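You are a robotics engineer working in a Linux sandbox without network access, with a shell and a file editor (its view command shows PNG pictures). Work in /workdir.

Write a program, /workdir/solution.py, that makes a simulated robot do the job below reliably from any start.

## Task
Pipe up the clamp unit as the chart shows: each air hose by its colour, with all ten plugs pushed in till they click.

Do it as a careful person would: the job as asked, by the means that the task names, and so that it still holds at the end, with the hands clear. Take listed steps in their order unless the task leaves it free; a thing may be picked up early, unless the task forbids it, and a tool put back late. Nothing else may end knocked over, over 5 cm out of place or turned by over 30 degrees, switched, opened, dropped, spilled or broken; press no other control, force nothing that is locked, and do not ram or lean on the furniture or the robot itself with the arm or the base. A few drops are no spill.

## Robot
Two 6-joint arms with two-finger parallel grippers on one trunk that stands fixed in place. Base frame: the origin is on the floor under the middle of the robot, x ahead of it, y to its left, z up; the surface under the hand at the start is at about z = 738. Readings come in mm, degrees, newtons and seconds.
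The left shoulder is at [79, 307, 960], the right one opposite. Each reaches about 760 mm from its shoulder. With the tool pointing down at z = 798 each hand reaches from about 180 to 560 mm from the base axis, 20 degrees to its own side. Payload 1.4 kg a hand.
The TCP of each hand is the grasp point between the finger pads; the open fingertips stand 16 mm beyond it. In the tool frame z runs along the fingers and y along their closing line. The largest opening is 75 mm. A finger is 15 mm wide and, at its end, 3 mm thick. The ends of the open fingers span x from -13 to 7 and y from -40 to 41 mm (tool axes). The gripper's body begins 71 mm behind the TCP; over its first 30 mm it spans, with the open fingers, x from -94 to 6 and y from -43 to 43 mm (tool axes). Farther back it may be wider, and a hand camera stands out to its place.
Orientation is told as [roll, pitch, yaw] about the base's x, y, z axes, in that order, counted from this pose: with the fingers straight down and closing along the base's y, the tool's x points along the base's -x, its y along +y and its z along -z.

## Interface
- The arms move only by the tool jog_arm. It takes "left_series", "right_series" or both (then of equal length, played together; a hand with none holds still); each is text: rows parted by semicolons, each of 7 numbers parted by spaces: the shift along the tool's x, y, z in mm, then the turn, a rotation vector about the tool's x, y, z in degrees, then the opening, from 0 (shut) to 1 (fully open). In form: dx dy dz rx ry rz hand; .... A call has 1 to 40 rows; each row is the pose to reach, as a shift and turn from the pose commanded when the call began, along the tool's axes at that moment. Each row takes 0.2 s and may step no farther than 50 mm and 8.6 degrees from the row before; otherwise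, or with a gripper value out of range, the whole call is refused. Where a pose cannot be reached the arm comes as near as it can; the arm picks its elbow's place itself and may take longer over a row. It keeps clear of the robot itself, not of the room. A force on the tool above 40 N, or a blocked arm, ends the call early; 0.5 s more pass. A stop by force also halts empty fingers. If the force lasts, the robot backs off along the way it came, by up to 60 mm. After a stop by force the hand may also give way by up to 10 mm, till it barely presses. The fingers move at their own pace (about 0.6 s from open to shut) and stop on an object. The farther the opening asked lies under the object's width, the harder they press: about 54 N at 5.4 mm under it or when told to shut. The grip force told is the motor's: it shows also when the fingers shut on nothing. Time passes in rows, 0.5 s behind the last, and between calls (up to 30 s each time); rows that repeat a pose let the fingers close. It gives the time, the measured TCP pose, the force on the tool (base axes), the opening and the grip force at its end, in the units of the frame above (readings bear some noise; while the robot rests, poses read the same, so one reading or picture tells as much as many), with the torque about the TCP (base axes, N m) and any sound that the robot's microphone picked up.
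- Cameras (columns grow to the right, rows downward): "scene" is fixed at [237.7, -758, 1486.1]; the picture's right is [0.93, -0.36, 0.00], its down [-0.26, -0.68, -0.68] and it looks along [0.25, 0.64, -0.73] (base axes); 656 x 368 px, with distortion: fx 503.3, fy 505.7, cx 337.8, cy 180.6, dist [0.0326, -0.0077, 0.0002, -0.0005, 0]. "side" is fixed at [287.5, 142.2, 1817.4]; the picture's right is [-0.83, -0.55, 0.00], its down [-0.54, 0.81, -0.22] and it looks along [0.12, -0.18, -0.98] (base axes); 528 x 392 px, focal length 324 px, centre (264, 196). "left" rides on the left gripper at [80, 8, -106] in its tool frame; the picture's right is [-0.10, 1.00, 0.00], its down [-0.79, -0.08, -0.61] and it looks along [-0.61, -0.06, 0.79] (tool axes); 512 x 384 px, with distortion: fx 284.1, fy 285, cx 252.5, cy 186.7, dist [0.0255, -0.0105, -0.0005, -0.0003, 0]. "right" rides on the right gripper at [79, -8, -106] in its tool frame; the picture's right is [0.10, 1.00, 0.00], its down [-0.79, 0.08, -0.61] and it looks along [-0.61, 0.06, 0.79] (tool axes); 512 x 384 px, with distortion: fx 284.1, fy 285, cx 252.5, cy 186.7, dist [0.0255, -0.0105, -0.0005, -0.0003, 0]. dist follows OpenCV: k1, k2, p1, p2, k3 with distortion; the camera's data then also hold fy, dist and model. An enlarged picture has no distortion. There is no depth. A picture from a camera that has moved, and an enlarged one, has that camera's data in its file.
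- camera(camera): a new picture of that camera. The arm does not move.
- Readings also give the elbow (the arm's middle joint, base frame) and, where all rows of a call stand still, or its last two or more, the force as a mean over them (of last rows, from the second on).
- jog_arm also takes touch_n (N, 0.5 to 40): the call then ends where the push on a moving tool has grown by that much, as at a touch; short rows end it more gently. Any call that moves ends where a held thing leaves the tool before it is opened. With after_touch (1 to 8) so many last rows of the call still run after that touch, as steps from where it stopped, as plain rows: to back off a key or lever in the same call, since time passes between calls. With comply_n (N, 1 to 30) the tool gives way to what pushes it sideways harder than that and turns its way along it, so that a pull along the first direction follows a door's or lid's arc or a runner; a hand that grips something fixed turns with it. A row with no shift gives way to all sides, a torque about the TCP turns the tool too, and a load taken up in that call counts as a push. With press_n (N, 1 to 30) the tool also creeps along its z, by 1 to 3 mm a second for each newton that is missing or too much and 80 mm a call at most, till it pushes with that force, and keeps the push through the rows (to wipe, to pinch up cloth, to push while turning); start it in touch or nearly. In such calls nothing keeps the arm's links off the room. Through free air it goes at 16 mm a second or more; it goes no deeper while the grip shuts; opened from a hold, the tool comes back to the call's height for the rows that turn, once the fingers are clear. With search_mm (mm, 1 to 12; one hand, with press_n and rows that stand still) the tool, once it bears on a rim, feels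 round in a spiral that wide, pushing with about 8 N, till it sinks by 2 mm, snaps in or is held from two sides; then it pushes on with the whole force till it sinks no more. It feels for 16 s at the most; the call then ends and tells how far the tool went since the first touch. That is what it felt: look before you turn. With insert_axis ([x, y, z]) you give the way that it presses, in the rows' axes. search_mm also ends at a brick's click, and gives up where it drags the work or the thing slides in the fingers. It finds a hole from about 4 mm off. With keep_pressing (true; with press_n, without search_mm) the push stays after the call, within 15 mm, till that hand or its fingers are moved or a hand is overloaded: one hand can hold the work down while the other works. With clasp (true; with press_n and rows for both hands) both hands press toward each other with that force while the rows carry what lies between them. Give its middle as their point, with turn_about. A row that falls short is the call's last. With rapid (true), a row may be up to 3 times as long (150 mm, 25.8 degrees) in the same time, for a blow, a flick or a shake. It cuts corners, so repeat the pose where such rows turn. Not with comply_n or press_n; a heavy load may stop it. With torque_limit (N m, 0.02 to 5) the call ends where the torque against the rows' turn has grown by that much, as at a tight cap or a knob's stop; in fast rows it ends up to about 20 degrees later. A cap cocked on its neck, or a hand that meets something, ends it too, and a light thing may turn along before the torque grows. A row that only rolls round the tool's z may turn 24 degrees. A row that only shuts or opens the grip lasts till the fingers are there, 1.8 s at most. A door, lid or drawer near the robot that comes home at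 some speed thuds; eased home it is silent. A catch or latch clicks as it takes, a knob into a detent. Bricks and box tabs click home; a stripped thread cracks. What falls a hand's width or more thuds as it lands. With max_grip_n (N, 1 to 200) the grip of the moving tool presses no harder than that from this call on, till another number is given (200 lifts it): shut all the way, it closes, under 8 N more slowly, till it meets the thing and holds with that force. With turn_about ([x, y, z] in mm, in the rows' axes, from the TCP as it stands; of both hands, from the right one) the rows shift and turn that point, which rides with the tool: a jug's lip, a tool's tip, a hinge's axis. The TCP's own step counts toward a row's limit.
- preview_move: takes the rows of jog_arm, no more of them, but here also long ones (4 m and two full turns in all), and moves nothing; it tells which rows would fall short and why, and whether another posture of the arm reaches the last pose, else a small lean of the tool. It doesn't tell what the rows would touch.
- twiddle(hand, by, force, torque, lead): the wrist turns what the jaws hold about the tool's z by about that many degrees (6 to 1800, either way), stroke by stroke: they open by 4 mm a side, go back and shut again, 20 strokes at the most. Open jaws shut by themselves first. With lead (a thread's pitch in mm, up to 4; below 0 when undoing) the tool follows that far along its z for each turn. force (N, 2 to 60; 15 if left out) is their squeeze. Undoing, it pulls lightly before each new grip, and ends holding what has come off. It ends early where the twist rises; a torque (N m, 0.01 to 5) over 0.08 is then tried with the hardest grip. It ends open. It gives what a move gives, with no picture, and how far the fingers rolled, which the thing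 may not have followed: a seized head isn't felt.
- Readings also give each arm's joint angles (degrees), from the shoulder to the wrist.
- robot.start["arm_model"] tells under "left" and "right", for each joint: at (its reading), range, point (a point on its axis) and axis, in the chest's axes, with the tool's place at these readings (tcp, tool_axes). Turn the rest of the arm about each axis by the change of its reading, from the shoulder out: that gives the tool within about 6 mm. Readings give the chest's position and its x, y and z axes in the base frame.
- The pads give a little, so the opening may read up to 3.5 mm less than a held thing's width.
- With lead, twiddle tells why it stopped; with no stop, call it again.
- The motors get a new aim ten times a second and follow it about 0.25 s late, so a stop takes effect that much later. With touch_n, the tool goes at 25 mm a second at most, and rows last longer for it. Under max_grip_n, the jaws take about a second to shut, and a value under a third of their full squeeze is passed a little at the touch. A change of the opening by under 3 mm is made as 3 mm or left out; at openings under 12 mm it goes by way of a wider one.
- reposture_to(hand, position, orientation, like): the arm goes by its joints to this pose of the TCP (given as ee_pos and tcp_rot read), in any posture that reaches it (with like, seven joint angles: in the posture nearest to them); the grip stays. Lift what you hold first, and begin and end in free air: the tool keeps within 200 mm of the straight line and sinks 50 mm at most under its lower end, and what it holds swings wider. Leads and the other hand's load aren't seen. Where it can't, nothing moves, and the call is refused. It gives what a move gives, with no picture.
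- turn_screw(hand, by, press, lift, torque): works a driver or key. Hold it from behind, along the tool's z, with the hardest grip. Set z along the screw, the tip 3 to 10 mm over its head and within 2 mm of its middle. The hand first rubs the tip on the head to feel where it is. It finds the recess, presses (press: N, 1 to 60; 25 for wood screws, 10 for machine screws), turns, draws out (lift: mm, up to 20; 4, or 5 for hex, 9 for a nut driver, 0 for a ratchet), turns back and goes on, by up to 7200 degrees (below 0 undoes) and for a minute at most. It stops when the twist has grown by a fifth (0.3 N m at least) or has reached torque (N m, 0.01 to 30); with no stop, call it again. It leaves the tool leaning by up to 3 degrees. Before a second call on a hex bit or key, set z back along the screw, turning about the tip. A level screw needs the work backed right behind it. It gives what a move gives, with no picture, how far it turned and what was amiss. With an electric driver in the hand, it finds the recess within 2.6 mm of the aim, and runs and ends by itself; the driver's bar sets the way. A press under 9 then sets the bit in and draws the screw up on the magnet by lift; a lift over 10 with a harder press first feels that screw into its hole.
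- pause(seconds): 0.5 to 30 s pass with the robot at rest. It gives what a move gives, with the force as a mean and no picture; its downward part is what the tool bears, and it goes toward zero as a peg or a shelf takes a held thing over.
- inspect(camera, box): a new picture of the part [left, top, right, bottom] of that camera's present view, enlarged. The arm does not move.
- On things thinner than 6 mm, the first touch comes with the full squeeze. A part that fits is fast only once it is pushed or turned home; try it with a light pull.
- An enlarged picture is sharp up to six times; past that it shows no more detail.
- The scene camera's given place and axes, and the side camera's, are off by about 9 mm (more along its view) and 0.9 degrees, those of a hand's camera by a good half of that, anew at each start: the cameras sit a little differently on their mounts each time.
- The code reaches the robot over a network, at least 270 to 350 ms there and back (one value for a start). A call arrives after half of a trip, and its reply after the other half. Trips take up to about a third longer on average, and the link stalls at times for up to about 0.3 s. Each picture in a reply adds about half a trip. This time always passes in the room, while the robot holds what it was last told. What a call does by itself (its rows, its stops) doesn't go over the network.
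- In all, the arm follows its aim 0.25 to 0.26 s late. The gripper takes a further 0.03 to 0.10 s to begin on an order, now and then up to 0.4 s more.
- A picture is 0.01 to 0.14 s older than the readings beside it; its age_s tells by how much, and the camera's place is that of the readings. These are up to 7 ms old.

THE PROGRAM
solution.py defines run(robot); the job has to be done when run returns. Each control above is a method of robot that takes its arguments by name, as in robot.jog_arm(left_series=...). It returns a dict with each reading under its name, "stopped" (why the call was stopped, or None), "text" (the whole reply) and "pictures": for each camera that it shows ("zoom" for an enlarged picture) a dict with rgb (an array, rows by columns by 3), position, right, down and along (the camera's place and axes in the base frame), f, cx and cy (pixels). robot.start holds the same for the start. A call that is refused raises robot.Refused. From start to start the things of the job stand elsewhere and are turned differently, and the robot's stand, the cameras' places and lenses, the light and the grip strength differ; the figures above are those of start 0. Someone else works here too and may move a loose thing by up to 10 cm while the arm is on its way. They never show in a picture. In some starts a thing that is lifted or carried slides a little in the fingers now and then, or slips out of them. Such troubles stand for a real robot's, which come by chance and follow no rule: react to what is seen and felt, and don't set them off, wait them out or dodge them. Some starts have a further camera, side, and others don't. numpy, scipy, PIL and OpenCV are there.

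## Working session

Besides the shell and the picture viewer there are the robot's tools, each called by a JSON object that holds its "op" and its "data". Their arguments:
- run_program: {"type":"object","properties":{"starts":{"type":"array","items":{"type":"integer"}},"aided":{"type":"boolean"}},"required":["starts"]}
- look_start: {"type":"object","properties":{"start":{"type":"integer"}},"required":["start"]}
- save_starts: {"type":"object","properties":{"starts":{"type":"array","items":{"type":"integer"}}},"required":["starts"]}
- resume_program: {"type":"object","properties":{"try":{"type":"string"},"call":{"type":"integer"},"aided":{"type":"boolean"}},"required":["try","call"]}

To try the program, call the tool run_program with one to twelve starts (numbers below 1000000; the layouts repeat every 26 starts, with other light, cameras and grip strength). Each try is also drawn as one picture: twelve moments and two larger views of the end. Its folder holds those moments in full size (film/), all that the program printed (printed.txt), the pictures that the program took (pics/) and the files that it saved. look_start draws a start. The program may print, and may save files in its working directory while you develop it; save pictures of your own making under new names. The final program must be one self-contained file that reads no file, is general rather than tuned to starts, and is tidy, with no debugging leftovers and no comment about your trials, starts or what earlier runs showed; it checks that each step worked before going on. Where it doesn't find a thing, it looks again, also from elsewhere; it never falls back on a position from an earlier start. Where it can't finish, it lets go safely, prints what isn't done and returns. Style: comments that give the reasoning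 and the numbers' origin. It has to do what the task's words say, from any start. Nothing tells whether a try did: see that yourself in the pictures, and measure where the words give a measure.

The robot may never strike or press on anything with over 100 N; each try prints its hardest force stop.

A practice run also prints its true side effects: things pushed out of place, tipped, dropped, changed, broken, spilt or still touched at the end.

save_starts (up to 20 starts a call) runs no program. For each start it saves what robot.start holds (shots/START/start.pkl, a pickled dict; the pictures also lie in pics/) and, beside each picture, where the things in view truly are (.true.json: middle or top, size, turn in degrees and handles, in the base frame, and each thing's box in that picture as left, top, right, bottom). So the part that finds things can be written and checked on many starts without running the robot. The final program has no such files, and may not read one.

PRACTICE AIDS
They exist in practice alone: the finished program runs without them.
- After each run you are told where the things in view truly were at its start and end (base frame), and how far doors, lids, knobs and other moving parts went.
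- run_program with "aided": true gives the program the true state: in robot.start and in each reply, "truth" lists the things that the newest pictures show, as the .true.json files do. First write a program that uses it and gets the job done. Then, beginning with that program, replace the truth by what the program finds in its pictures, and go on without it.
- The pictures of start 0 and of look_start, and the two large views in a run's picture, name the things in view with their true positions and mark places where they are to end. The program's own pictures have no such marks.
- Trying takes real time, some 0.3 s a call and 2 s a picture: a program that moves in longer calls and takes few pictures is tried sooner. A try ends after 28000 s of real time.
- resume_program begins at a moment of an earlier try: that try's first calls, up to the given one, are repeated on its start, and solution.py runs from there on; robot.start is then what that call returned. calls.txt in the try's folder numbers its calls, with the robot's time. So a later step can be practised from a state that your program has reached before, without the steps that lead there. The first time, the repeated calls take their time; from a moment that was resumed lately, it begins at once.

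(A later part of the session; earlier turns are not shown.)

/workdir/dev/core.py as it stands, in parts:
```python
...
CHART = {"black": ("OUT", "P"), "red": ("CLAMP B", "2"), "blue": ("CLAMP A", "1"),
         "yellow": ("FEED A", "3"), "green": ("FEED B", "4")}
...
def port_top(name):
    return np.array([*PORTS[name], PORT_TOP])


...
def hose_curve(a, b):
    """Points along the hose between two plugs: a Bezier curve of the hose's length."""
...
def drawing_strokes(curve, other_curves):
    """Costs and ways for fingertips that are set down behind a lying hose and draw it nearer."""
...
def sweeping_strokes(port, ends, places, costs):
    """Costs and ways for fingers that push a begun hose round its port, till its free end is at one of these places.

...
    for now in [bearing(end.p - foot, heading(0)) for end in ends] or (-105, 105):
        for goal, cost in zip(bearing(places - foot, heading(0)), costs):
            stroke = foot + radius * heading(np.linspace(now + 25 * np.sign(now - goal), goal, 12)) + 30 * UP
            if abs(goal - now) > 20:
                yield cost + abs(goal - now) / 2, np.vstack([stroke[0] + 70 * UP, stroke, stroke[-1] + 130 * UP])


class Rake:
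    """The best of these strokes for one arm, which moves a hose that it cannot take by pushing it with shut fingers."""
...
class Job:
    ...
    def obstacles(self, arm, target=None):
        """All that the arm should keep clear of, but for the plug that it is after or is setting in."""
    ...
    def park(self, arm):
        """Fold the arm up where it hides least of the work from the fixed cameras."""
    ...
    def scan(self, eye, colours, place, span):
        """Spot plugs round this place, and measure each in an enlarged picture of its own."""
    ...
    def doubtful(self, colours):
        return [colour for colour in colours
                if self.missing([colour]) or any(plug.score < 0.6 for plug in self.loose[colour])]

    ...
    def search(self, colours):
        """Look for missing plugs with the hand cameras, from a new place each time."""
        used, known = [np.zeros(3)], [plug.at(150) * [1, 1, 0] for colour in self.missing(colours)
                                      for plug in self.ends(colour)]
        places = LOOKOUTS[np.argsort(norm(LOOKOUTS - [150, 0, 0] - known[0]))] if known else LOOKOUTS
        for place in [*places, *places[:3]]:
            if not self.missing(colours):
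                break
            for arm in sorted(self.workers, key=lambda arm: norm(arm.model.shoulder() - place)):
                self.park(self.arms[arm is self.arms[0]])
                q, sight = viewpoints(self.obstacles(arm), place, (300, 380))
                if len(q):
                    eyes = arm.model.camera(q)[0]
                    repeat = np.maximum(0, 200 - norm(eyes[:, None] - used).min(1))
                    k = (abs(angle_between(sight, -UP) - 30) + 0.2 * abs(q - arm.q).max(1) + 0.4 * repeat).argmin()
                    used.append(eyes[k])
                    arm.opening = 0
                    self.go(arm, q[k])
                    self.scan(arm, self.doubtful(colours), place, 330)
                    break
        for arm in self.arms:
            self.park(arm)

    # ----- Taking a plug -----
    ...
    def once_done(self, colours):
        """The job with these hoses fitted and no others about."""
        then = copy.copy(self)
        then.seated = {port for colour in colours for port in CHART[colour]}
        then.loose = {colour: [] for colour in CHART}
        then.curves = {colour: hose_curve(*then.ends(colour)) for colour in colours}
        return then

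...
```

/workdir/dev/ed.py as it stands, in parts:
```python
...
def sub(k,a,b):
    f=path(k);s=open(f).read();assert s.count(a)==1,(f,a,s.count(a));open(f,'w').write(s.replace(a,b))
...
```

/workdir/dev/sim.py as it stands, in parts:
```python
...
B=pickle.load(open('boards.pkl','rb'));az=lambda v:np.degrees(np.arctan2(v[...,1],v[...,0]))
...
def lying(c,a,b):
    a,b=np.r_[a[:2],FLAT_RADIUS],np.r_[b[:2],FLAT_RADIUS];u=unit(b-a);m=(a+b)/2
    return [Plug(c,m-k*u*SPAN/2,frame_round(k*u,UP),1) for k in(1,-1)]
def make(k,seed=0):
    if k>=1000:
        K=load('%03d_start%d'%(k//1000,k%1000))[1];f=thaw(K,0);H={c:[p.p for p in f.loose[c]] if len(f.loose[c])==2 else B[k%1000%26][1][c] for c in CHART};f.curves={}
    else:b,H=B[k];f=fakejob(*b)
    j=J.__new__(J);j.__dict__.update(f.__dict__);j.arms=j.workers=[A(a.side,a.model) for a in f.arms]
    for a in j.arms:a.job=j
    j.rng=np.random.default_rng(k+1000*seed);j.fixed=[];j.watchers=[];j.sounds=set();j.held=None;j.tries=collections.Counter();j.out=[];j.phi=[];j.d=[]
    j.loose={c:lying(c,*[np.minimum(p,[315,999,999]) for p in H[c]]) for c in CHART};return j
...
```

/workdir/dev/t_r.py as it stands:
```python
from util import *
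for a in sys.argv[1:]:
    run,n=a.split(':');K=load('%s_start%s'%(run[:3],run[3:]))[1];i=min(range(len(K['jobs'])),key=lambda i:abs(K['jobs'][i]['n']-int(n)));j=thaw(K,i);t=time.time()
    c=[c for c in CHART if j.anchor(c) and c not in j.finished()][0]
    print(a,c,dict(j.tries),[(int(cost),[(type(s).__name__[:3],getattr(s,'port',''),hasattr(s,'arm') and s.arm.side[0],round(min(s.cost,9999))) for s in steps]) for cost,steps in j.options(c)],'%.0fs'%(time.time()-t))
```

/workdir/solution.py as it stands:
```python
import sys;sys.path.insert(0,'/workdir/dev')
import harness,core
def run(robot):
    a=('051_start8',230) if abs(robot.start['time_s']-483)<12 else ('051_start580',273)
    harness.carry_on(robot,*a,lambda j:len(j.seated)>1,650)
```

```bash
cd /workdir/dev; export OMP_NUM_THREADS=1; cat > e.py <<'EOF'
from ed import *
sub('g','''    An end that is not seen will have swung far round to one side or the other."""
    foot = port_top(port) * [1, 1, 0]
''','''    180 mm from the port the hose is at the height of the fingers, whose tips pass over lying plugs. An end that is not
    seen will have swung far round, to either side; if it hangs over the table's edge, its arch is narrower."""
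    foot, radius = port_top(port) * [1, 1, 0], 180 if ends else 135
''')
sub('g','''            # At 180 mm from the port the hose is some 70 mm high; at 30 mm the fingertips pass over lying plugs.
            stroke = foot + 180 * heading''','''            stroke = foot + radius * heading''')
sub('h','''                    self.scan(arm, self.doubtful(colours), place, 330)
                    break
''','''                    self.scan(arm, self.doubtful(colours), place, 330)
                    break
        for arm in self.arms:
            self.park(arm)
''')
EOF
grep -q "180 if ends" ../src/g_plan.py || python3 e.py; cd ..; python3 build.py; awk 'length>120' dev/core.py; grep -c "180 if ends" dev/core.py; sed -i 's/>1,900/>1,650/' solution.py
```

```text
1
```

{"op": "resume_program", "data": {"try": "051_start580", "call": 273}}

```text
start 580: the program ran to its end; ended at 1108 s after 337 calls; force stops 0; side effects: ah green hose b is still touched; picture: runs/057_start580/film.png
truly, at the start (base frame, mm): black air hose middle [358.0, -309.0, 740.0]; black hose plug middle [392.0, -147.0, 743.0], turned -21.0 degrees; black hose plug middle [325.0, -472.0, 743.0], turned -25.0 degrees; blue air hose middle [432.0, -82.0, 740.0]; blue hose plug middle [453.0, 83.0, 743.0], turned -16.0 degrees; blue hose plug middle [411.0, -246.0, 743.0], turned -17.0 degrees; red air hose middle [429.0, -279.0, 740.0]; red hose plug middle [452.0, -115.0, 743.0], turned -18.0 degrees; red hose plug middle [405.0, -443.0, 743.0], turned -19.0 degrees; yellow air hose middle [500.0, -139.0, 740.0]; yellow hose plug middle [528.0, 25.0, 743.0], turned -16.0 degrees; yellow hose plug middle [471.0, -302.0, 743.0], turned -19.0 degrees; green air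 hose middle [466.0, -209.0, 740.0]; green hose plug middle [491.0, -45.0, 743.0], turned -18.0 degrees; green hose plug middle [441.0, -373.0, 743.0], turned -22.0 degrees; bronze element middle [408.0, 311.0, 756.0], turned -101.0 degrees
truly, at the end (base frame, mm): black air hose middle [355.0, -309.0, 740.0]; black hose plug middle [391.0, -147.0, 743.0], turned -16.0 degrees; black hose plug middle [325.0, -472.0, 743.0], turned -11.0 degrees; blue air hose middle [435.0, -82.0, 740.0]; blue hose plug middle [453.0, 83.0, 743.0], turned -7.0 degrees; blue hose plug middle [427.0, -247.0, 743.0], turned 0.0 degrees; red air hose middle [430.0, -279.0, 740.0]; red hose plug middle [452.0, -114.0, 743.0], turned -7.0 degrees; red hose plug middle [405.0, -443.0, 743.0], turned -8.0 degrees; yellow air hose middle [508.0, -140.0, 740.0]; yellow hose plug middle [528.0, 25.0, 743.0], turned -5.0 degrees; yellow hose plug middle [471.0, -302.0, 743.0], turned -17.0 degrees; green air hose middle [330.0, -394.0, 850.0]; green hose plug middle [249.0, -422.0, 780.0], turned -122.0 degrees; green hose plug middle [416.0, -290.0, 801.0], turned 149.0 degrees; hose chart middle [653.0, -278.0, 868.0], turned -98.0 degrees
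^^^^^^^^^^^^^^^^^^^^^^^^^^^^^^^^^^^^^
KeyboardInterrupt: time is up
seated 1 sim 1108 cpu 184 real 655 pics 197
```

```bash
cd /workdir/dev; export OMP_NUM_THREADS=1; for r in 057_start580; do echo == $r; grep "##\|fetch\|survey green\|choose\| lay " ../runs/$r/trace.txt | cut -c1-170 | head -44; done; grep " lay " ../runs/055_start8/trace.txt; python3 t_r.py 0558:268 0558:307
```

```text
== 057_start580
331   596  survey green ['p[  -1.6 -400.7   21. ] tilt 25 az -115 s0.60']
332   596  choose cost 230/230 op 32 [-3.   0.  11.5] [-91.  13. 155. -10.  52. -92.] [  -2. -401.   21.] sl 50 h 2 {}
332   596 ## taking the green hose to port FEED A with the right arm
337   632 ## the green plug is not seen where it was
394   725  survey green []
395   725  choose cost 119/119 op 0  [-83.   9. 144.  23.  88.  80.] [ -12. -338.   30.] None {}
395   725 ## drawing the green hose along with the right arm
397   732    move go<fetch<step 1 r [-83.  -2. 137.  42.  88.  80.] [ -11. -338.  116.] err [ 1.   0.1 -1.7]
398   736    move fetch<step<work 1 r [-83.  10. 145.  22.  89.  79.] [ -14. -337.   44.] err [ 0.  -0.7 -1.4]
400   752    move fetch<step<work 12 r [-14.  -1. 120.  57.  88.  82.] [ 131. -113.  178.] err [-0.9 -0.   0.9]
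414   757  survey green ['p[187.3 -63.5  21. ] tilt 25 az 57 s0.60']
415   757  choose cost 8/8 op 32 [-3.  -0.  11.5] [ 65.  67.  60.  -1.  97. -21.] [187. -63.  21.] sl 58 h 2 {}
415   757 ## taking the green hose to port 4 with the left arm
418   778 ## the green plug cannot be taken as it lies
434   788  survey green ['p[188.9 -49.7  15.2] tilt 57 az 85 s0.82']
435   788  choose cost 61/24 op 23 [-3.   0.  11.5] [ 66.  74.  41.  17.  94. -30.] [189. -50.  15.] sl 90 h 35 {}
435   788 ## shifting the green hose with the left arm
455   836  lay p[170.1 -31.1  26.9] tilt 45 az 65 s0.71
473   856  survey green ['p[197.8 -70.9  21. ] tilt 25 az 53 s0.60']
474   856  choose cost 47/47 op 32 [-3.  -0.  11.5] [ 61.  76.  38.  19.  80. -35.] [198. -71.  21.] sl 58 h 2 {}
474   856 ## taking the green hose to port 4 with the left arm
477   875 ## the green plug cannot be taken as it lies
493   887  survey green ['p[198.1 -60.7  15.7] tilt 56 az 82 s0.82']
494   887  choose cost 40/8 op 32 [-3.   0.  11.5] [ 14.  45.  99.  46.  99. -52.] [198. -61.  16.] sl -72 h 4 {}
494   887 ## shifting the green hose with the right arm
507   926  lay p[170.1 -31.1  25. ] tilt 45 az 65 s0.49
525   945  survey green ['p[204.6 -76.1  21. ] tilt 25 az 51 s0.60']
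526   945  choose cost 100/100 op 32 [-3.   0.  11.5] [ 65.  72.  54.  -4. 100. -20.] [205. -76.  21.] sl 58 h 2 {}
526   945 ## taking the green hose to port 4 with the left arm
529   965 ## the green plug cannot be taken as it lies
545   977  survey green ['p[204.7 -63.1  16.2] tilt 56 az 80 s0.85']
546   977  choose cost 40/8 op 32 [-3.   0.  11.5] [ 13.  46.  97.  47.  99. -51.] [205. -63.  16.] sl -72 h 4 {}
546   977 ## shifting the green hose with the right arm
559  1018  lay p[170.1 -31.1  25. ] tilt 45 az 65 s0.47
576  1037  survey green ['p[214.4 -81.3  21. ] tilt 27 az 48 s0.60']
577  1037  choose cost 100/100 op 32 [-3.   0.  11.5] [ 66.  75.  50.  -4. 103. -21.] [214. -81.  21.] sl 58 h 2 {}
577  1037 ## taking the green hose to port 4 with the left arm
580  1058 ## the green plug cannot be taken as it lies
596  1069  survey green ['p[217.8 -69.2  16.6] tilt 55 az 75 s0.92']
597  1069  choose cost 25/25 op 32 [-3.   0.  11.5] [ -6.  22. 140.  -6.  88.  96.] [218. -69.  17.] sl 50 h 2 {}
597  1069 ## taking the green hose to port FEED A with the right arm
610  1108 ## TIME UP
289   627  lay p[170.1 -31.1  26.9] tilt 45 az 65 s0.73
322   688  lay p[170.1 -31.1  26.9] tilt 45 az 65 s0.67
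0558:268 green {} [(420, [('Res', '', False, 9999)]), (150, [('Gra', 'FEED A', 'l', 9999), ('Gra', 'FEED A', 'r', 42)]), (280, [('Rak', '', 'l', 338), ('Rak', '', 'r', 338)]), (0, [('Gra', '4', 'l', 9999), ('Gra', '4', 'r', 9999)]), (30, [('Shi', '', 'l', 43), ('Shi', '', 'r', 9999)])] 5s
0558:307 green {(<class 'core.Shift'>, 'green'): 1} [(350, [('Res', '', False, 9999)]), (150, [('Gra', 'FEED A', 'l', 9999), ('Gra', 'FEED A', 'r', 28)]), (280, [('Rak', '', 'l', 9999), ('Rak', '', 'r', 60)]), (0, [('Gra', '4', 'l', 9999), ('Gra', '4', 'r', 9999)]), (90, [('Shi', '', 'l', 43), ('Shi', '', 'r', 9999)])] 5s
```

```bash
cd /workdir/dev; export OMP_NUM_THREADS=1 OPENBLAS_NUM_THREADS=1; cat > t.py <<'EOF'
from sim import *
for k,c in((628,'green'),(6,'yellow'),(109,'green'),(17,'green'),(528,'yellow'),(104,'green'),(515,'green'),(588,'green'))[int(sys.argv[1])::2]:
    j=make(k);j.restarts=[];j.blanks=[];H=B[k][1];out=[]
    for done in((),set(CHART)-{c}):
        t=j.once_done(done);out.append('|')
        for d in(0,10,20,30):
            P=lying(c,*[np.minimum(p+[d,0,0],[max(p[0],330),999,999]) for p in H[c]]);cv=hose_curve(*P);t0=time.time()
            out.append('%.0f'%min(9999,*(Rake(t.obstacles(a),c,drawing_strokes(cv,[])).cost for a in j.workers)))
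    print(k,c,*out,'%.1fs'%(time.time()-t0),flush=True)
EOF
python3 t.py 0 > ../v/m0.txt 2>&1 & python3 t.py 1 > ../v/m1.txt 2>&1; wait; cat ../v/m0.txt ../v/m1.txt
```

```text
628 green | 16 22 65 101 | 37 37 73 109 1.4s
109 green | 13 13 13 22 | 31 30 30 29 1.1s
528 yellow | 25 32 41 77 | 9999 9999 9999 9999 1.6s
515 green | 13 13 13 22 | 32 31 31 31 1.1s
6 yellow | 30 52 88 196 | 175 9999 9999 9999 1.7s
17 green | 16 22 29 75 | 30 29 31 82 1.4s
104 green | 13 12 13 21 | 9999 9999 9999 9999 2.1s
588 green | 15 48 51 100 | 9999 9999 9999 9999 2.1s
```

```bash
cd /workdir; sed 's/4500/5400/' dev/stub.py > solution.py; cat solution.py; mkdir -p v/src058; cp src/* v/src058/
```

```text
import sys;sys.path.insert(0,'/workdir/dev')
import harness,core
def run(robot):harness.guard(robot,lambda r,k:core.run(r),5400)
```

{"op": "run_program", "data": {"starts": [628,576,6,578,109,563,528,8,580,502,574,588]}}

```text
start 628: the program ran to its end; ended at 2490 s after 1215 calls; force stops 0; side effects: none; picture: runs/058_start628/film.png
truly, at the start (base frame, mm): black air hose middle [618.0, -62.0, 751.0]; black hose plug middle [633.0, 103.0, 754.0], turned -15.0 degrees; black hose plug middle [602.0, -227.0, 754.0], turned -18.0 degrees; blue air hose middle [655.0, 45.0, 751.0]; blue hose plug middle [660.0, 211.0, 754.0], turned -10.0 degrees; blue hose plug middle [650.0, -121.0, 754.0], turned -12.0 degrees; red air hose middle [673.0, -39.0, 751.0]; red hose plug middle [679.0, 127.0, 754.0], turned -12.0 degrees; red hose plug middle [667.0, -205.0, 754.0], turned -13.0 degrees; yellow air hose middle [725.0, 21.0, 751.0]; yellow hose plug middle [751.0, 185.0, 754.0], turned -15.0 degrees; yellow hose plug middle [698.0, -143.0, 754.0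], turned -18.0 degrees; green air hose middle [760.0, -50.0, 751.0]; green hose plug middle [765.0, 116.0, 754.0], turned -11.0 degrees; green hose plug middle [755.0, -216.0, 754.0], turned -15.0 degrees; bronze element middle [566.0, 486.0, 767.0], turned -92.0 degrees
truly, at the end (base frame, mm): black air hose middle [505.0, -5.0, 882.0]; black hose plug middle [456.0, -25.0, 792.0], turned -32.0 degrees; black hose plug middle [545.0, 7.0, 792.0], turned 47.0 degrees; blue air hose middle [507.0, 134.0, 875.0]; blue hose plug middle [460.0, 67.0, 791.0], turned 1.0 degrees; blue hose plug middle [541.0, 207.0, 791.0], turned 32.0 degrees; red air hose middle [502.0, 62.0, 880.0]; red hose plug middle [458.0, 21.0, 792.0], turned -177.0 degrees; red hose plug middle [537.0, 107.0, 791.0], turned -166.0 degrees; yellow air hose middle [497.0, -108.0, 880.0]; yellow hose plug middle [526.0, -163.0, 791.0], turned 73.0 degrees; yellow hose plug middle [454.0, -71.0, 791.0], turned -174.0 degrees; green air hose middle [498.0, -186.0, 874.0]; green hose plug middle [522.0, -263.0, 791.0], turned 50.0 degrees; green hose plug middle [452.0, -117.0, 791.0], turned -122.0 degrees
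seated 10 sim 2464 cpu 758 real 4614 pics 639

start 576: the program ran to its end; ended at 1592 s after 710 calls; force stops 0; side effects: none; picture: runs/058_start576/film.png
truly, at the start (base frame, mm): black air hose middle [618.0, -62.0, 750.0]; black hose plug middle [633.0, 103.0, 753.0], turned -15.0 degrees; black hose plug middle [602.0, -227.0, 753.0], turned -18.0 degrees; blue air hose middle [655.0, 45.0, 750.0]; blue hose plug middle [660.0, 211.0, 753.0], turned -10.0 degrees; blue hose plug middle [650.0, -121.0, 753.0], turned -12.0 degrees; red air hose middle [673.0, -39.0, 750.0]; red hose plug middle [679.0, 127.0, 753.0], turned -12.0 degrees; red hose plug middle [667.0, -205.0, 753.0], turned -13.0 degrees; yellow air hose middle [725.0, 21.0, 750.0]; yellow hose plug middle [751.0, 185.0, 753.0], turned -15.0 degrees; yellow hose plug middle [698.0, -143.0, 753.0], turned -18.0 degrees; green air hose middle [760.0, -50.0, 750.0]; green hose plug middle [765.0, 116.0, 753.0], turned -11.0 degrees; green hose plug middle [755.0, -216.0, 753.0], turned -15.0 degrees; bronze element middle [566.0, 486.0, 766.0], turned -92.0 degrees
truly, at the end (base frame, mm): black air hose middle [506.0, -13.0, 881.0]; black hose plug middle [545.0, 6.0, 791.0], turned -150.0 degrees; black hose plug middle [456.0, -25.0, 790.0], turned 162.0 degrees; blue air hose middle [508.0, 134.0, 874.0]; blue hose plug middle [460.0, 67.0, 790.0], turned 0.0 degrees; blue hose plug middle [541.0, 207.0, 790.0], turned 58.0 degrees; red air hose middle [501.0, 62.0, 880.0]; red hose plug middle [537.0, 107.0, 790.0], turned -133.0 degrees; red hose plug middle [458.0, 20.0, 791.0], turned 169.0 degrees; yellow air hose middle [496.0, -114.0, 879.0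]; yellow hose plug middle [526.0, -163.0, 790.0], turned 155.0 degrees; yellow hose plug middle [454.0, -71.0, 790.0], turned 169.0 degrees; green air hose middle [781.0, -52.0, 750.0]; green hose plug middle [769.0, 113.0, 753.0], turned 8.0 degrees; green hose plug middle [777.0, -218.0, 753.0], turned -4.0 degrees
seated 8 sim 1549 cpu 583 real 3581 pics 366

start 6: the program ran to its end; ended at 1710 s after 800 calls; force stops 0; side effects: none; picture: runs/058_start6/film.png
truly, at the start (base frame, mm): black air hose middle [596.0, -101.0, 751.0]; black hose plug middle [613.0, 64.0, 754.0], turned -15.0 degrees; black hose plug middle [579.0, -266.0, 754.0], turned -19.0 degrees; blue air hose middle [652.0, 4.0, 751.0]; blue hose plug middle [680.0, 168.0, 754.0], turned -18.0 degrees; blue hose plug middle [625.0, -159.0, 754.0], turned -20.0 degrees; red air hose middle [680.0, -177.0, 751.0]; red hose plug middle [683.0, -11.0, 754.0], turned -1.0 degrees; red hose plug middle [678.0, -343.0, 754.0], turned -2.0 degrees; yellow air hose middle [750.0, 16.0, 751.0]; yellow hose plug middle [773.0, 180.0, 754.0], turned -9.0 degrees; yellow hose plug middle [747.0, -149.0, 754.0], turned 10.0 degrees; green air hose middle [732.0, -70.0, 751.0]; green hose plug middle [748.0, 94.0, 754.0], turned -5.0 degrees; green hose plug middle [742.0, -235.0, 754.0], turned 24.0 degrees; bronze element middle [601.0, 448.0, 767.0], turned -97.0 degrees
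truly, at the end (base frame, mm): black air hose middle [503.0, -40.0, 882.0]; black hose plug middle [544.0, -28.0, 791.0], turned -164.0 degrees; black hose plug middle [453.0, -53.0, 791.0], turned -168.0 degrees; blue air hose middle [519.0, 100.0, 873.0]; blue hose plug middle [555.0, 171.0, 791.0], turned -93.0 degrees; blue hose plug middle [464.0, 38.0, 791.0], turned 156.0 degrees; red air hose middle [508.0, 24.0, 879.0]; red hose plug middle [543.0, 72.0, 791.0], turned -96.0 degrees; red hose plug middle [458.0, -8.0, 791.0], turned 160.0 degrees; yellow air hose middle [487.0, -139.0, 879.0]; yellow hose plug middle [448.0, -99.0, 791.0], turned 14.0 degrees; yellow hose plug middle [512.0, -196.0, 791.0], turned -91.0 degrees; green air hose middle [480.0, -220.0, 874.0]; green hose plug middle [501.0, -296.0, 791.0], turned 76.0 degrees; green hose plug middle [442.0, -145.0, 791.0], turned 160.0 degrees
seated 10 sim 1683 cpu 523 real 3603 pics 399

start 578: the program ran to its end; ended at 1675 s after 775 calls; force stops 0; side effects: none; picture: runs/058_start578/film.png
truly, at the start (base frame, mm): black air hose middle [596.0, -101.0, 749.0]; black hose plug middle [613.0, 64.0, 753.0], turned -15.0 degrees; black hose plug middle [579.0, -266.0, 753.0], turned -19.0 degrees; blue air hose middle [652.0, 4.0, 749.0]; blue hose plug middle [680.0, 168.0, 753.0], turned -18.0 degrees; blue hose plug middle [624.0, -159.0, 753.0], turned -20.0 degrees; red air hose middle [680.0, -177.0, 749.0]; red hose plug middle [683.0, -11.0, 753.0], turned -1.0 degrees; red hose plug middle [678.0, -343.0, 753.0], turned -2.0 degrees; yellow air hose middle [750.0, 16.0, 749.0]; yellow hose plug middle [773.0, 180.0, 753.0], turned -9.0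 degrees; yellow hose plug middle [747.0, -150.0, 753.0], turned 10.0 degrees; green air hose middle [732.0, -70.0, 749.0]; green hose plug middle [748.0, 94.0, 753.0], turned -5.0 degrees; green hose plug middle [742.0, -235.0, 753.0], turned 24.0 degrees; bronze element middle [602.0, 448.0, 766.0], turned -97.0 degrees
truly, at the end (base frame, mm): black air hose middle [504.0, -44.0, 881.0]; black hose plug middle [544.0, -29.0, 790.0], turned -160.0 degrees; black hose plug middle [453.0, -54.0, 790.0], turned -172.0 degrees; blue air hose middle [519.0, 97.0, 872.0]; blue hose plug middle [464.0, 38.0, 790.0], turned -40.0 degrees; blue hose plug middle [555.0, 171.0, 790.0], turned 72.0 degrees; red air hose middle [508.0, 25.0, 878.0]; red hose plug middle [544.0, 72.0, 790.0], turned -134.0 degrees; red hose plug middle [458.0, -8.0, 790.0], turned 173.0 degrees; yellow air hose middle [485.0, -145.0, 879.0]; yellow hose plug middle [512.0, -196.0, 790.0], turned 151.0 degrees; yellow hose plug middle [448.0, -99.0, 790.0], turned 165.0 degrees; green air hose middle [480.0, -220.0, 873.0]; green hose plug middle [500.0, -296.0, 790.0], turned 79.0 degrees; green hose plug middle [442.0, -145.0, 790.0], turned 172.0 degrees
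seated 10 sim 1647 cpu 509 real 3570 pics 388

start 109: the program ran to its end; ended at 1828 s after 850 calls; force stops 0; side effects: none; picture: runs/058_start109/film.png
truly, at the start (base frame, mm): black air hose middle [619.0, -226.0, 748.0]; black hose plug middle [592.0, -62.0, 755.0], turned 174.0 degrees; black hose plug middle [627.0, -391.0, 751.0], turned -5.0 degrees; blue air hose middle [638.0, 27.0, 748.0]; blue hose plug middle [630.0, 192.0, 751.0], turned 8.0 degrees; blue hose plug middle [652.0, -139.0, 751.0], turned 13.0 degrees; red air hose middle [697.0, -202.0, 748.0]; red hose plug middle [697.0, -36.0, 751.0], turned -10.0 degrees; red hose plug middle [695.0, -368.0, 751.0], turned -11.0 degrees; yellow air hose middle [724.0, -98.0, 748.0]; yellow hose plug middle [731.0, 67.0, 751.0], turned -9.0 degrees; yellow hose plug middle [716.0, -264.0, 751.0], turned -11.0 degrees; green air hose middle [755.0, -164.0, 748.0]; green hose plug middle [762.0, 2.0, 751.0], turned 7.0 degrees; green hose plug middle [749.0, -329.0, 751.0], turned 11.0 degrees; bronze element middle [581.0, 396.0, 764.0], turned -93.0 degrees
truly, at the end (base frame, mm): black air hose middle [512.0, -99.0, 879.0]; black hose plug middle [552.0, -83.0, 789.0], turned -155.0 degrees; black hose plug middle [463.0, -113.0, 789.0], turned 172.0 degrees; blue air hose middle [513.0, 47.0, 873.0]; blue hose plug middle [468.0, -21.0, 789.0], turned 40.0 degrees; blue hose plug middle [551.0, 117.0, 789.0], turned 12.0 degrees; red air hose middle [510.0, -29.0, 878.0]; red hose plug middle [546.0, 17.0, 789.0], turned -131.0 degrees; red hose plug middle [466.0, -67.0, 789.0], turned 154.0 degrees; yellow air hose middle [504.0, -209.0, 877.0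]; yellow hose plug middle [531.0, -252.0, 789.0], turned 117.0 degrees; yellow hose plug middle [461.0, -159.0, 789.0], turned -175.0 degrees; green air hose middle [500.0, -278.0, 872.0]; green hose plug middle [525.0, -352.0, 789.0], turned 81.0 degrees; green hose plug middle [458.0, -205.0, 789.0], turned -175.0 degrees
seated 10 sim 1799 cpu 609 real 3915 pics 425

start 563: the program ran to its end; ended at 1935 s after 908 calls; force stops 0; side effects: none; picture: runs/058_start563/film.png
truly, at the start (base frame, mm): black air hose middle [638.0, -160.0, 749.0]; black hose plug middle [664.0, 4.0, 753.0], turned -18.0 degrees; black hose plug middle [610.0, -324.0, 753.0], turned -23.0 degrees; blue air hose middle [676.0, -74.0, 749.0]; blue hose plug middle [704.0, 90.0, 753.0], turned 39.0 degrees; blue hose plug middle [648.0, -237.0, 753.0], turned 6.0 degrees; red air hose middle [689.0, -129.0, 751.0]; red hose plug middle [684.0, 37.0, 753.0], turned -86.0 degrees; red hose plug middle [680.0, -294.0, 753.0], turned 6.0 degrees; yellow air hose middle [731.0, 5.0, 749.0]; yellow hose plug middle [732.0, 171.0, 753.0], turned -4.0 degrees; yellow hose plug middle [729.0, -161.0, 753.0], turned -6.0 degrees; green air hose middle [783.0, -144.0, 749.0]; green hose plug middle [815.0, 19.0, 753.0], turned -20.0 degrees; green hose plug middle [752.0, -307.0, 753.0], turned -24.0 degrees
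truly, at the end (base frame, mm): black air hose middle [536.0, -61.0, 881.0]; black hose plug middle [582.0, -49.0, 790.0], turned -179.0 degrees; black hose plug middle [490.0, -70.0, 790.0], turned 157.0 degrees; blue air hose middle [555.0, 85.0, 874.0]; blue hose plug middle [600.0, 150.0, 790.0], turned -175.0 degrees; blue hose plug middle [504.0, 20.0, 790.0], turned -126.0 degrees; red air hose middle [546.0, 8.0, 879.0]; red hose plug middle [585.0, 51.0, 790.0], turned -122.0 degrees; red hose plug middle [497.0, -25.0, 790.0], turned 148.0 degrees; yellow air hose middle [519.0, -162.0, 878.0]; yellow hose plug middle [483.0, -116.0, 790.0], turned 123.0 degrees; yellow hose plug middle [544.0, -215.0, 790.0], turned 149.0 degrees; green air hose middle [509.0, -238.0, 874.0]; green hose plug middle [528.0, -314.0, 790.0], turned 75.0 degrees; green hose plug middle [476.0, -162.0, 790.0], turned 165.0 degrees
seated 10 sim 1905 cpu 571 real 4106 pics 455

start 528: the program ran to its end; ended at 2019 s after 948 calls; force stops 0; side effects: none; picture: runs/058_start528/film.png
truly, at the start (base frame, mm): black air hose middle [633.0, -211.0, 754.0]; black hose plug middle [666.0, -48.0, 757.0], turned -21.0 degrees; black hose plug middle [599.0, -373.0, 757.0], turned -25.0 degrees; blue air hose middle [706.0, 17.0, 754.0]; blue hose plug middle [727.0, 182.0, 757.0], turned -16.0 degrees; blue hose plug middle [685.0, -148.0, 757.0], turned -17.0 degrees; red air hose middle [703.0, -180.0, 754.0]; red hose plug middle [726.0, -16.0, 757.0], turned -18.0 degrees; red hose plug middle [679.0, -345.0, 757.0], turned -19.0 degrees; yellow air hose middle [774.0, -40.0, 754.0]; yellow hose plug middle [802.0, 123.0, 757.0], turned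 -16.0 degrees; yellow hose plug middle [745.0, -204.0, 757.0], turned -19.0 degrees; green air hose middle [740.0, -110.0, 754.0]; green hose plug middle [765.0, 54.0, 757.0], turned -18.0 degrees; green hose plug middle [715.0, -274.0, 757.0], turned -22.0 degrees; bronze element middle [682.0, 410.0, 770.0], turned -101.0 degrees
truly, at the end (base frame, mm): black air hose middle [546.0, -72.0, 885.0]; black hose plug middle [588.0, -61.0, 794.0], turned 152.0 degrees; black hose plug middle [495.0, -78.0, 795.0], turned 152.0 degrees; blue air hose middle [571.0, 71.0, 878.0]; blue hose plug middle [615.0, 138.0, 794.0], turned -114.0 degrees; blue hose plug middle [513.0, 12.0, 794.0], turned 179.0 degrees; red air hose middle [556.0, 1.0, 883.0]; red hose plug middle [595.0, 40.0, 794.0], turned -141.0 degrees; red hose plug middle [504.0, -33.0, 794.0], turned 176.0 degrees; yellow air hose middle [519.0, -166.0, 883.0]; yellow hose plug middle [543.0, -225.0, 794.0], turned 49.0 degrees; yellow hose plug middle [486.0, -123.0, 794.0], turned -83.0 degrees; green air hose middle [508.0, -244.0, 878.0]; green hose plug middle [523.0, -323.0, 794.0], turned 105.0 degrees; green hose plug middle [477.0, -168.0, 795.0], turned 169.0 degrees
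seated 10 sim 1991 cpu 636 real 4159 pics 472

start 8: the program ran to its end; ended at 2207 s after 1188 calls; force stops 0; side effects: none; picture: runs/058_start8/film.png
truly, at the start (base frame, mm): black air hose middle [358.0, -309.0, 746.0]; black hose plug middle [392.0, -147.0, 749.0], turned -21.0 degrees; black hose plug middle [325.0, -472.0, 749.0], turned -25.0 degrees; blue air hose middle [432.0, -82.0, 746.0]; blue hose plug middle [453.0, 83.0, 749.0], turned -16.0 degrees; blue hose plug middle [411.0, -246.0, 749.0], turned -17.0 degrees; red air hose middle [429.0, -279.0, 746.0]; red hose plug middle [452.0, -115.0, 749.0], turned -18.0 degrees; red hose plug middle [405.0, -443.0, 749.0], turned -19.0 degrees; yellow air hose middle [500.0, -139.0, 746.0]; yellow hose plug middle [528.0, 25.0, 749.0], turned -16.0 degrees; yellow hose plug middle [471.0, -302.0, 749.0], turned -19.0 degrees; green air hose middle [466.0, -209.0, 746.0]; green hose plug middle [491.0, -45.0, 749.0], turned -18.0 degrees; green hose plug middle [441.0, -373.0, 749.0], turned -22.0 degrees; bronze element middle [408.0, 311.0, 762.0], turned -101.0 degrees
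truly, at the end (base frame, mm): black air hose middle [271.0, -167.0, 876.0]; black hose plug middle [313.0, -159.0, 786.0], turned -135.0 degrees; black hose plug middle [221.0, -177.0, 786.0], turned 106.0 degrees; blue air hose middle [296.0, -30.0, 869.0]; blue hose plug middle [239.0, -86.0, 786.0], turned -99.0 degrees; blue hose plug middle [340.0, 39.0, 786.0], turned 85.0 degrees; red air hose middle [278.0, -108.0, 873.0]; red hose plug middle [230.0, -132.0, 786.0], turned -105.0 degrees; red hose plug middle [321.0, -59.0, 786.0], turned 70.0 degrees; yellow air hose middle [232.0, -284.0, 874.0]; yellow hose plug middle [212.0, -222.0, 786.0], turned -120.0 degrees; yellow hose plug middle [268.0, -324.0, 786.0], turned 28.0 degrees; green air hose middle [229.0, -347.0, 869.0]; green hose plug middle [203.0, -267.0, 786.0], turned -150.0 degrees; green hose plug middle [248.0, -422.0, 786.0], turned 94.0 degrees; bronze element middle [408.0, 311.0, 762.0], turned -101.0 degrees
seated 10 sim 2192 cpu 465 real 4056 pics 677

start 580: the program ran to its end; ended at 2006 s after 1039 calls; force stops 0; side effects: none; picture: runs/058_start580/film.png
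truly, at the start (base frame, mm): black air hose middle [358.0, -309.0, 740.0]; black hose plug middle [392.0, -147.0, 743.0], turned -21.0 degrees; black hose plug middle [325.0, -472.0, 743.0], turned -25.0 degrees; blue air hose middle [432.0, -82.0, 740.0]; blue hose plug middle [453.0, 83.0, 743.0], turned -16.0 degrees; blue hose plug middle [411.0, -246.0, 743.0], turned -17.0 degrees; red air hose middle [429.0, -279.0, 740.0]; red hose plug middle [452.0, -115.0, 743.0], turned -18.0 degrees; red hose plug middle [405.0, -443.0, 743.0], turned -19.0 degrees; yellow air hose middle [500.0, -139.0, 740.0]; yellow hose plug middle [528.0, 25.0, 743.0], turned -16.0 degrees; yellow hose plug middle [471.0, -302.0, 743.0], turned -19.0 degrees; green air hose middle [466.0, -209.0, 740.0]; green hose plug middle [491.0, -45.0, 743.0], turned -18.0 degrees; green hose plug middle [441.0, -373.0, 743.0], turned -22.0 degrees; bronze element middle [408.0, 311.0, 756.0], turned -101.0 degrees
truly, at the end (base frame, mm): black air hose middle [265.0, -179.0, 870.0]; black hose plug middle [221.0, -177.0, 780.0], turned -114.0 degrees; black hose plug middle [313.0, -159.0, 780.0], turned 18.0 degrees; blue air hose middle [298.0, -32.0, 863.0]; blue hose plug middle [239.0, -86.0, 781.0], turned -102.0 degrees; blue hose plug middle [340.0, 39.0, 780.0], turned 86.0 degrees; red air hose middle [278.0, -101.0, 869.0]; red hose plug middle [230.0, -131.0, 781.0], turned 24.0 degrees; red hose plug middle [321.0, -59.0, 780.0], turned -110.0 degrees; yellow air hose middle [238.0, -279.0, 869.0]; yellow hose plug middle [212.0, -222.0, 780.0], turned -155.0 degrees; yellow hose plug middle [268.0, -324.0, 780.0], turned -174.0 degrees; green air hose middle [229.0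, -347.0, 864.0]; green hose plug middle [203.0, -267.0, 780.0], turned -99.0 degrees; green hose plug middle [248.0, -422.0, 781.0], turned 60.0 degrees; bronze element middle [408.0, 311.0, 756.0], turned -101.0 degrees
seated 10 sim 1976 cpu 427 real 3791 pics 543

start 502: the program ran to its end; ended at 1834 s after 911 calls; force stops 0; side effects: none; picture: runs/058_start502/film.png
truly, at the start (base frame, mm): black air hose middle [593.0, -152.0, 749.0]; black hose plug middle [627.0, 11.0, 752.0], turned -21.0 degrees; black hose plug middle [560.0, -315.0, 752.0], turned -25.0 degrees; blue air hose middle [667.0, 75.0, 749.0]; blue hose plug middle [688.0, 240.0, 752.0], turned -16.0 degrees; blue hose plug middle [646.0, -89.0, 752.0], turned -17.0 degrees; red air hose middle [664.0, -122.0, 749.0]; red hose plug middle [687.0, 43.0, 752.0], turned -18.0 degrees; red hose plug middle [640.0, -286.0, 752.0], turned -19.0 degrees; yellow air hose middle [735.0, 18.0, 749.0]; yellow hose plug middle [763.0, 182.0, 752.0], turned -16.0 degrees; yellow hose plug middle [706.0, -145.0, 752.0], turned -19.0 degrees; green air hose middle [701.0, -52.0, 749.0]; green hose plug middle [726.0, 113.0, 752.0], turned -18.0 degrees; green hose plug middle [676.0, -216.0, 752.0], turned -22.0 degrees; bronze element middle [643.0, 468.0, 766.0], turned -101.0 degrees
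truly, at the end (base frame, mm): black air hose middle [512.0, -25.0, 875.0]; black hose plug middle [548.0, -2.0, 790.0], turned -105.0 degrees; black hose plug middle [455.0, -20.0, 790.0], turned 154.0 degrees; blue air hose middle [532.0, 129.0, 873.0]; blue hose plug middle [575.0, 196.0, 790.0], turned -119.0 degrees; blue hose plug middle [473.0, 71.0, 790.0], turned 156.0 degrees; red air hose middle [517.0, 55.0, 878.0]; red hose plug middle [556.0, 98.0, 790.0], turned -134.0 degrees; red hose plug middle [465.0, 26.0, 790.0], turned 178.0 degrees; yellow air hose middle [474.0, -111.0, 879.0]; yellow hose plug middle [447.0, -65.0, 790.0], turned 58.0 degrees; yellow hose plug middle [503.0, -167.0, 790.0], turned -131.0 degrees; green air hose middle [465.0, -187.0, 874.0]; green hose plug middle [484.0, -265.0, 790.0], turned 113.0 degrees; green hose plug middle [438.0, -110.0, 790.0], turned 135.0 degrees
seated 10 sim 1810 cpu 589 real 3825 pics 490

start 574: the program ran to its end; ended at 1600 s after 815 calls; force stops 0; side effects: none; picture: runs/058_start574/film.png
truly, at the start (base frame, mm): black air hose middle [647.0, 60.0, 749.0]; black hose plug middle [538.0, 186.0, 752.0], turned 31.0 degrees; black hose plug middle [755.0, -65.0, 752.0], turned 28.0 degrees; blue air hose middle [588.0, 235.0, 749.0]; blue hose plug middle [496.0, 373.0, 752.0], turned 32.0 degrees; blue hose plug middle [672.0, 92.0, 752.0], turned 29.0 degrees; red air hose middle [645.0, 156.0, 752.0]; red hose plug middle [507.0, 248.0, 752.0], turned -28.0 degrees; red hose plug middle [765.0, 42.0, 752.0], turned 37.0 degrees; yellow air hose middle [666.0, 205.0, 749.0]; yellow hose plug middle [553.0, 327.0, 752.0], turned 37.0 degrees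; yellow hose plug middle [778.0, 83.0, 752.0], turned 34.0 degrees; green air hose middle [775.0, 164.0, 749.0]; green hose plug middle [650.0, 273.0, 752.0], turned 39.0 degrees; green hose plug middle [899.0, 54.0, 752.0], turned 35.0 degrees; bronze element middle [218.0, 462.0, 765.0], turned -49.0 degrees
truly, at the end (base frame, mm): black air hose middle [513.0, 57.0, 880.0]; black hose plug middle [489.0, 14.0, 789.0], turned 28.0 degrees; black hose plug middle [531.0, 98.0, 789.0], turned 46.0 degrees; blue air hose middle [418.0, 164.0, 873.0]; blue hose plug middle [428.0, 84.0, 789.0], turned 11.0 degrees; blue hose plug middle [391.0, 241.0, 789.0], turned 60.0 degrees; red air hose middle [464.0, 107.0, 878.0]; red hose plug middle [459.0, 49.0, 789.0], turned 30.0 degrees; red hose plug middle [457.0, 165.0, 789.0], turned 77.0 degrees; yellow air hose middle [578.0, -26.0, 878.0]; yellow hose plug middle [519.0, -20.0, 789.0], turned 37.0 degrees; yellow hose plug middle [634.0, -38.0, 789.0], turned 39.0 degrees; green air hose middle [627.0, -86.0, 874.0]; green hose plug middle [550.0, -55.0, 790.0], turned 25.0 degrees; green hose plug middle [699.0, -114.0, 789.0], turned 31.0 degrees; bronze element middle [218.0, 462.0, 765.0], turned -49.0 degrees
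seated 10 sim 1574 cpu 424 real 3362 pics 410

start 588: the program ran to its end; ended at 1409 s after 685 calls; force stops 0; side effects: none; picture: runs/058_start588/film.png
truly, at the start (base frame, mm): black air hose middle [626.0, 92.0, 748.0]; black hose plug middle [587.0, 253.0, 751.0], turned 24.0 degrees; black hose plug middle [666.0, -70.0, 751.0], turned 27.0 degrees; blue air hose middle [628.0, 187.0, 748.0]; blue hose plug middle [592.0, 349.0, 751.0], turned 13.0 degrees; blue hose plug middle [674.0, 28.0, 751.0], turned 26.0 degrees; red air hose middle [679.0, 116.0, 748.0]; red hose plug middle [654.0, 280.0, 751.0], turned -2.0 degrees; red hose plug middle [704.0, -48.0, 751.0], turned -2.0 degrees; yellow air hose middle [700.0, 302.0, 749.0]; yellow hose plug middle [620.0, 448.0, 751.0], turned -153.0 degrees; yellow hose plug middle [791.0, 163.0, 753.0], turned 34.0 degrees; green air hose middle [769.0, 109.0, 751.0]; green hose plug middle [748.0, 273.0, 751.0], turned 2.0 degrees; green hose plug middle [793.0, -56.0, 751.0], turned -169.0 degrees; bronze element middle [422.0, 623.0, 764.0], turned -77.0 degrees
truly, at the end (base frame, mm): black air hose middle [495.0, 137.0, 878.0]; black hose plug middle [452.0, 101.0, 788.0], turned 47.0 degrees; black hose plug middle [529.0, 156.0, 789.0], turned 9.0 degrees; blue air hose middle [460.0, 270.0, 872.0]; blue hose plug middle [431.0, 191.0, 788.0], turned 25.0 degrees; blue hose plug middle [472.0, 347.0, 788.0], turned 117.0 degrees; red air hose middle [473.0, 198.0, 878.0]; red hose plug middle [441.0, 146.0, 788.0], turned 17.0 degrees; red hose plug middle [495.0, 250.0, 788.0], turned 62.0 degrees; yellow air hose middle [512.0, 24.0, 877.0]; yellow hose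 plug middle [462.0, 57.0, 788.0], turned 137.0 degrees; yellow hose plug middle [556.0, -13.0, 789.0], turned -178.0 degrees; green air hose middle [782.0, 134.0, 750.0]; green hose plug middle [761.0, 298.0, 751.0], turned 9.0 degrees; green hose plug middle [786.0, -32.0, 751.0], turned -178.0 degrees
seated 8 sim 1369 cpu 383 real 2954 pics 348
```

```bash
cd /workdir; ls; ls src v; wc -l src/*.py; cat solution.py | head -30; cat build.py
```

```text
build.py
dev
mont.py
pics
runs
shots
solution.py
src
start0
v
src:
a_head.py
b_kin.py
c_view.py
d_plug.py
e_arm.py
f_world.py
g_plan.py
h_job.py

v:
b.png
c.png
m0.txt
m1.txt
r1.txt
r2.txt
s1.txt
s2.txt
solution_052.py
src030
src031
src032
src034
src035
src037
src038
src039
src046
src047
src048
src050
src051
src052
src058
   110 src/a_head.py
    69 src/b_kin.py
   203 src/c_view.py
   323 src/d_plug.py
   236 src/e_arm.py
   327 src/f_world.py
   367 src/g_plan.py
   957 src/h_job.py
  2592 total
import sys;sys.path.insert(0,'/workdir/dev')
import harness,core
def run(robot):harness.guard(robot,lambda r,k:core.run(r),5400)
import glob
open('/workdir/dev/core.py','w').write(''.join(open(f).read() for f in sorted(glob.glob('/workdir/src/?_*.py'))).rstrip()+'\n')
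```

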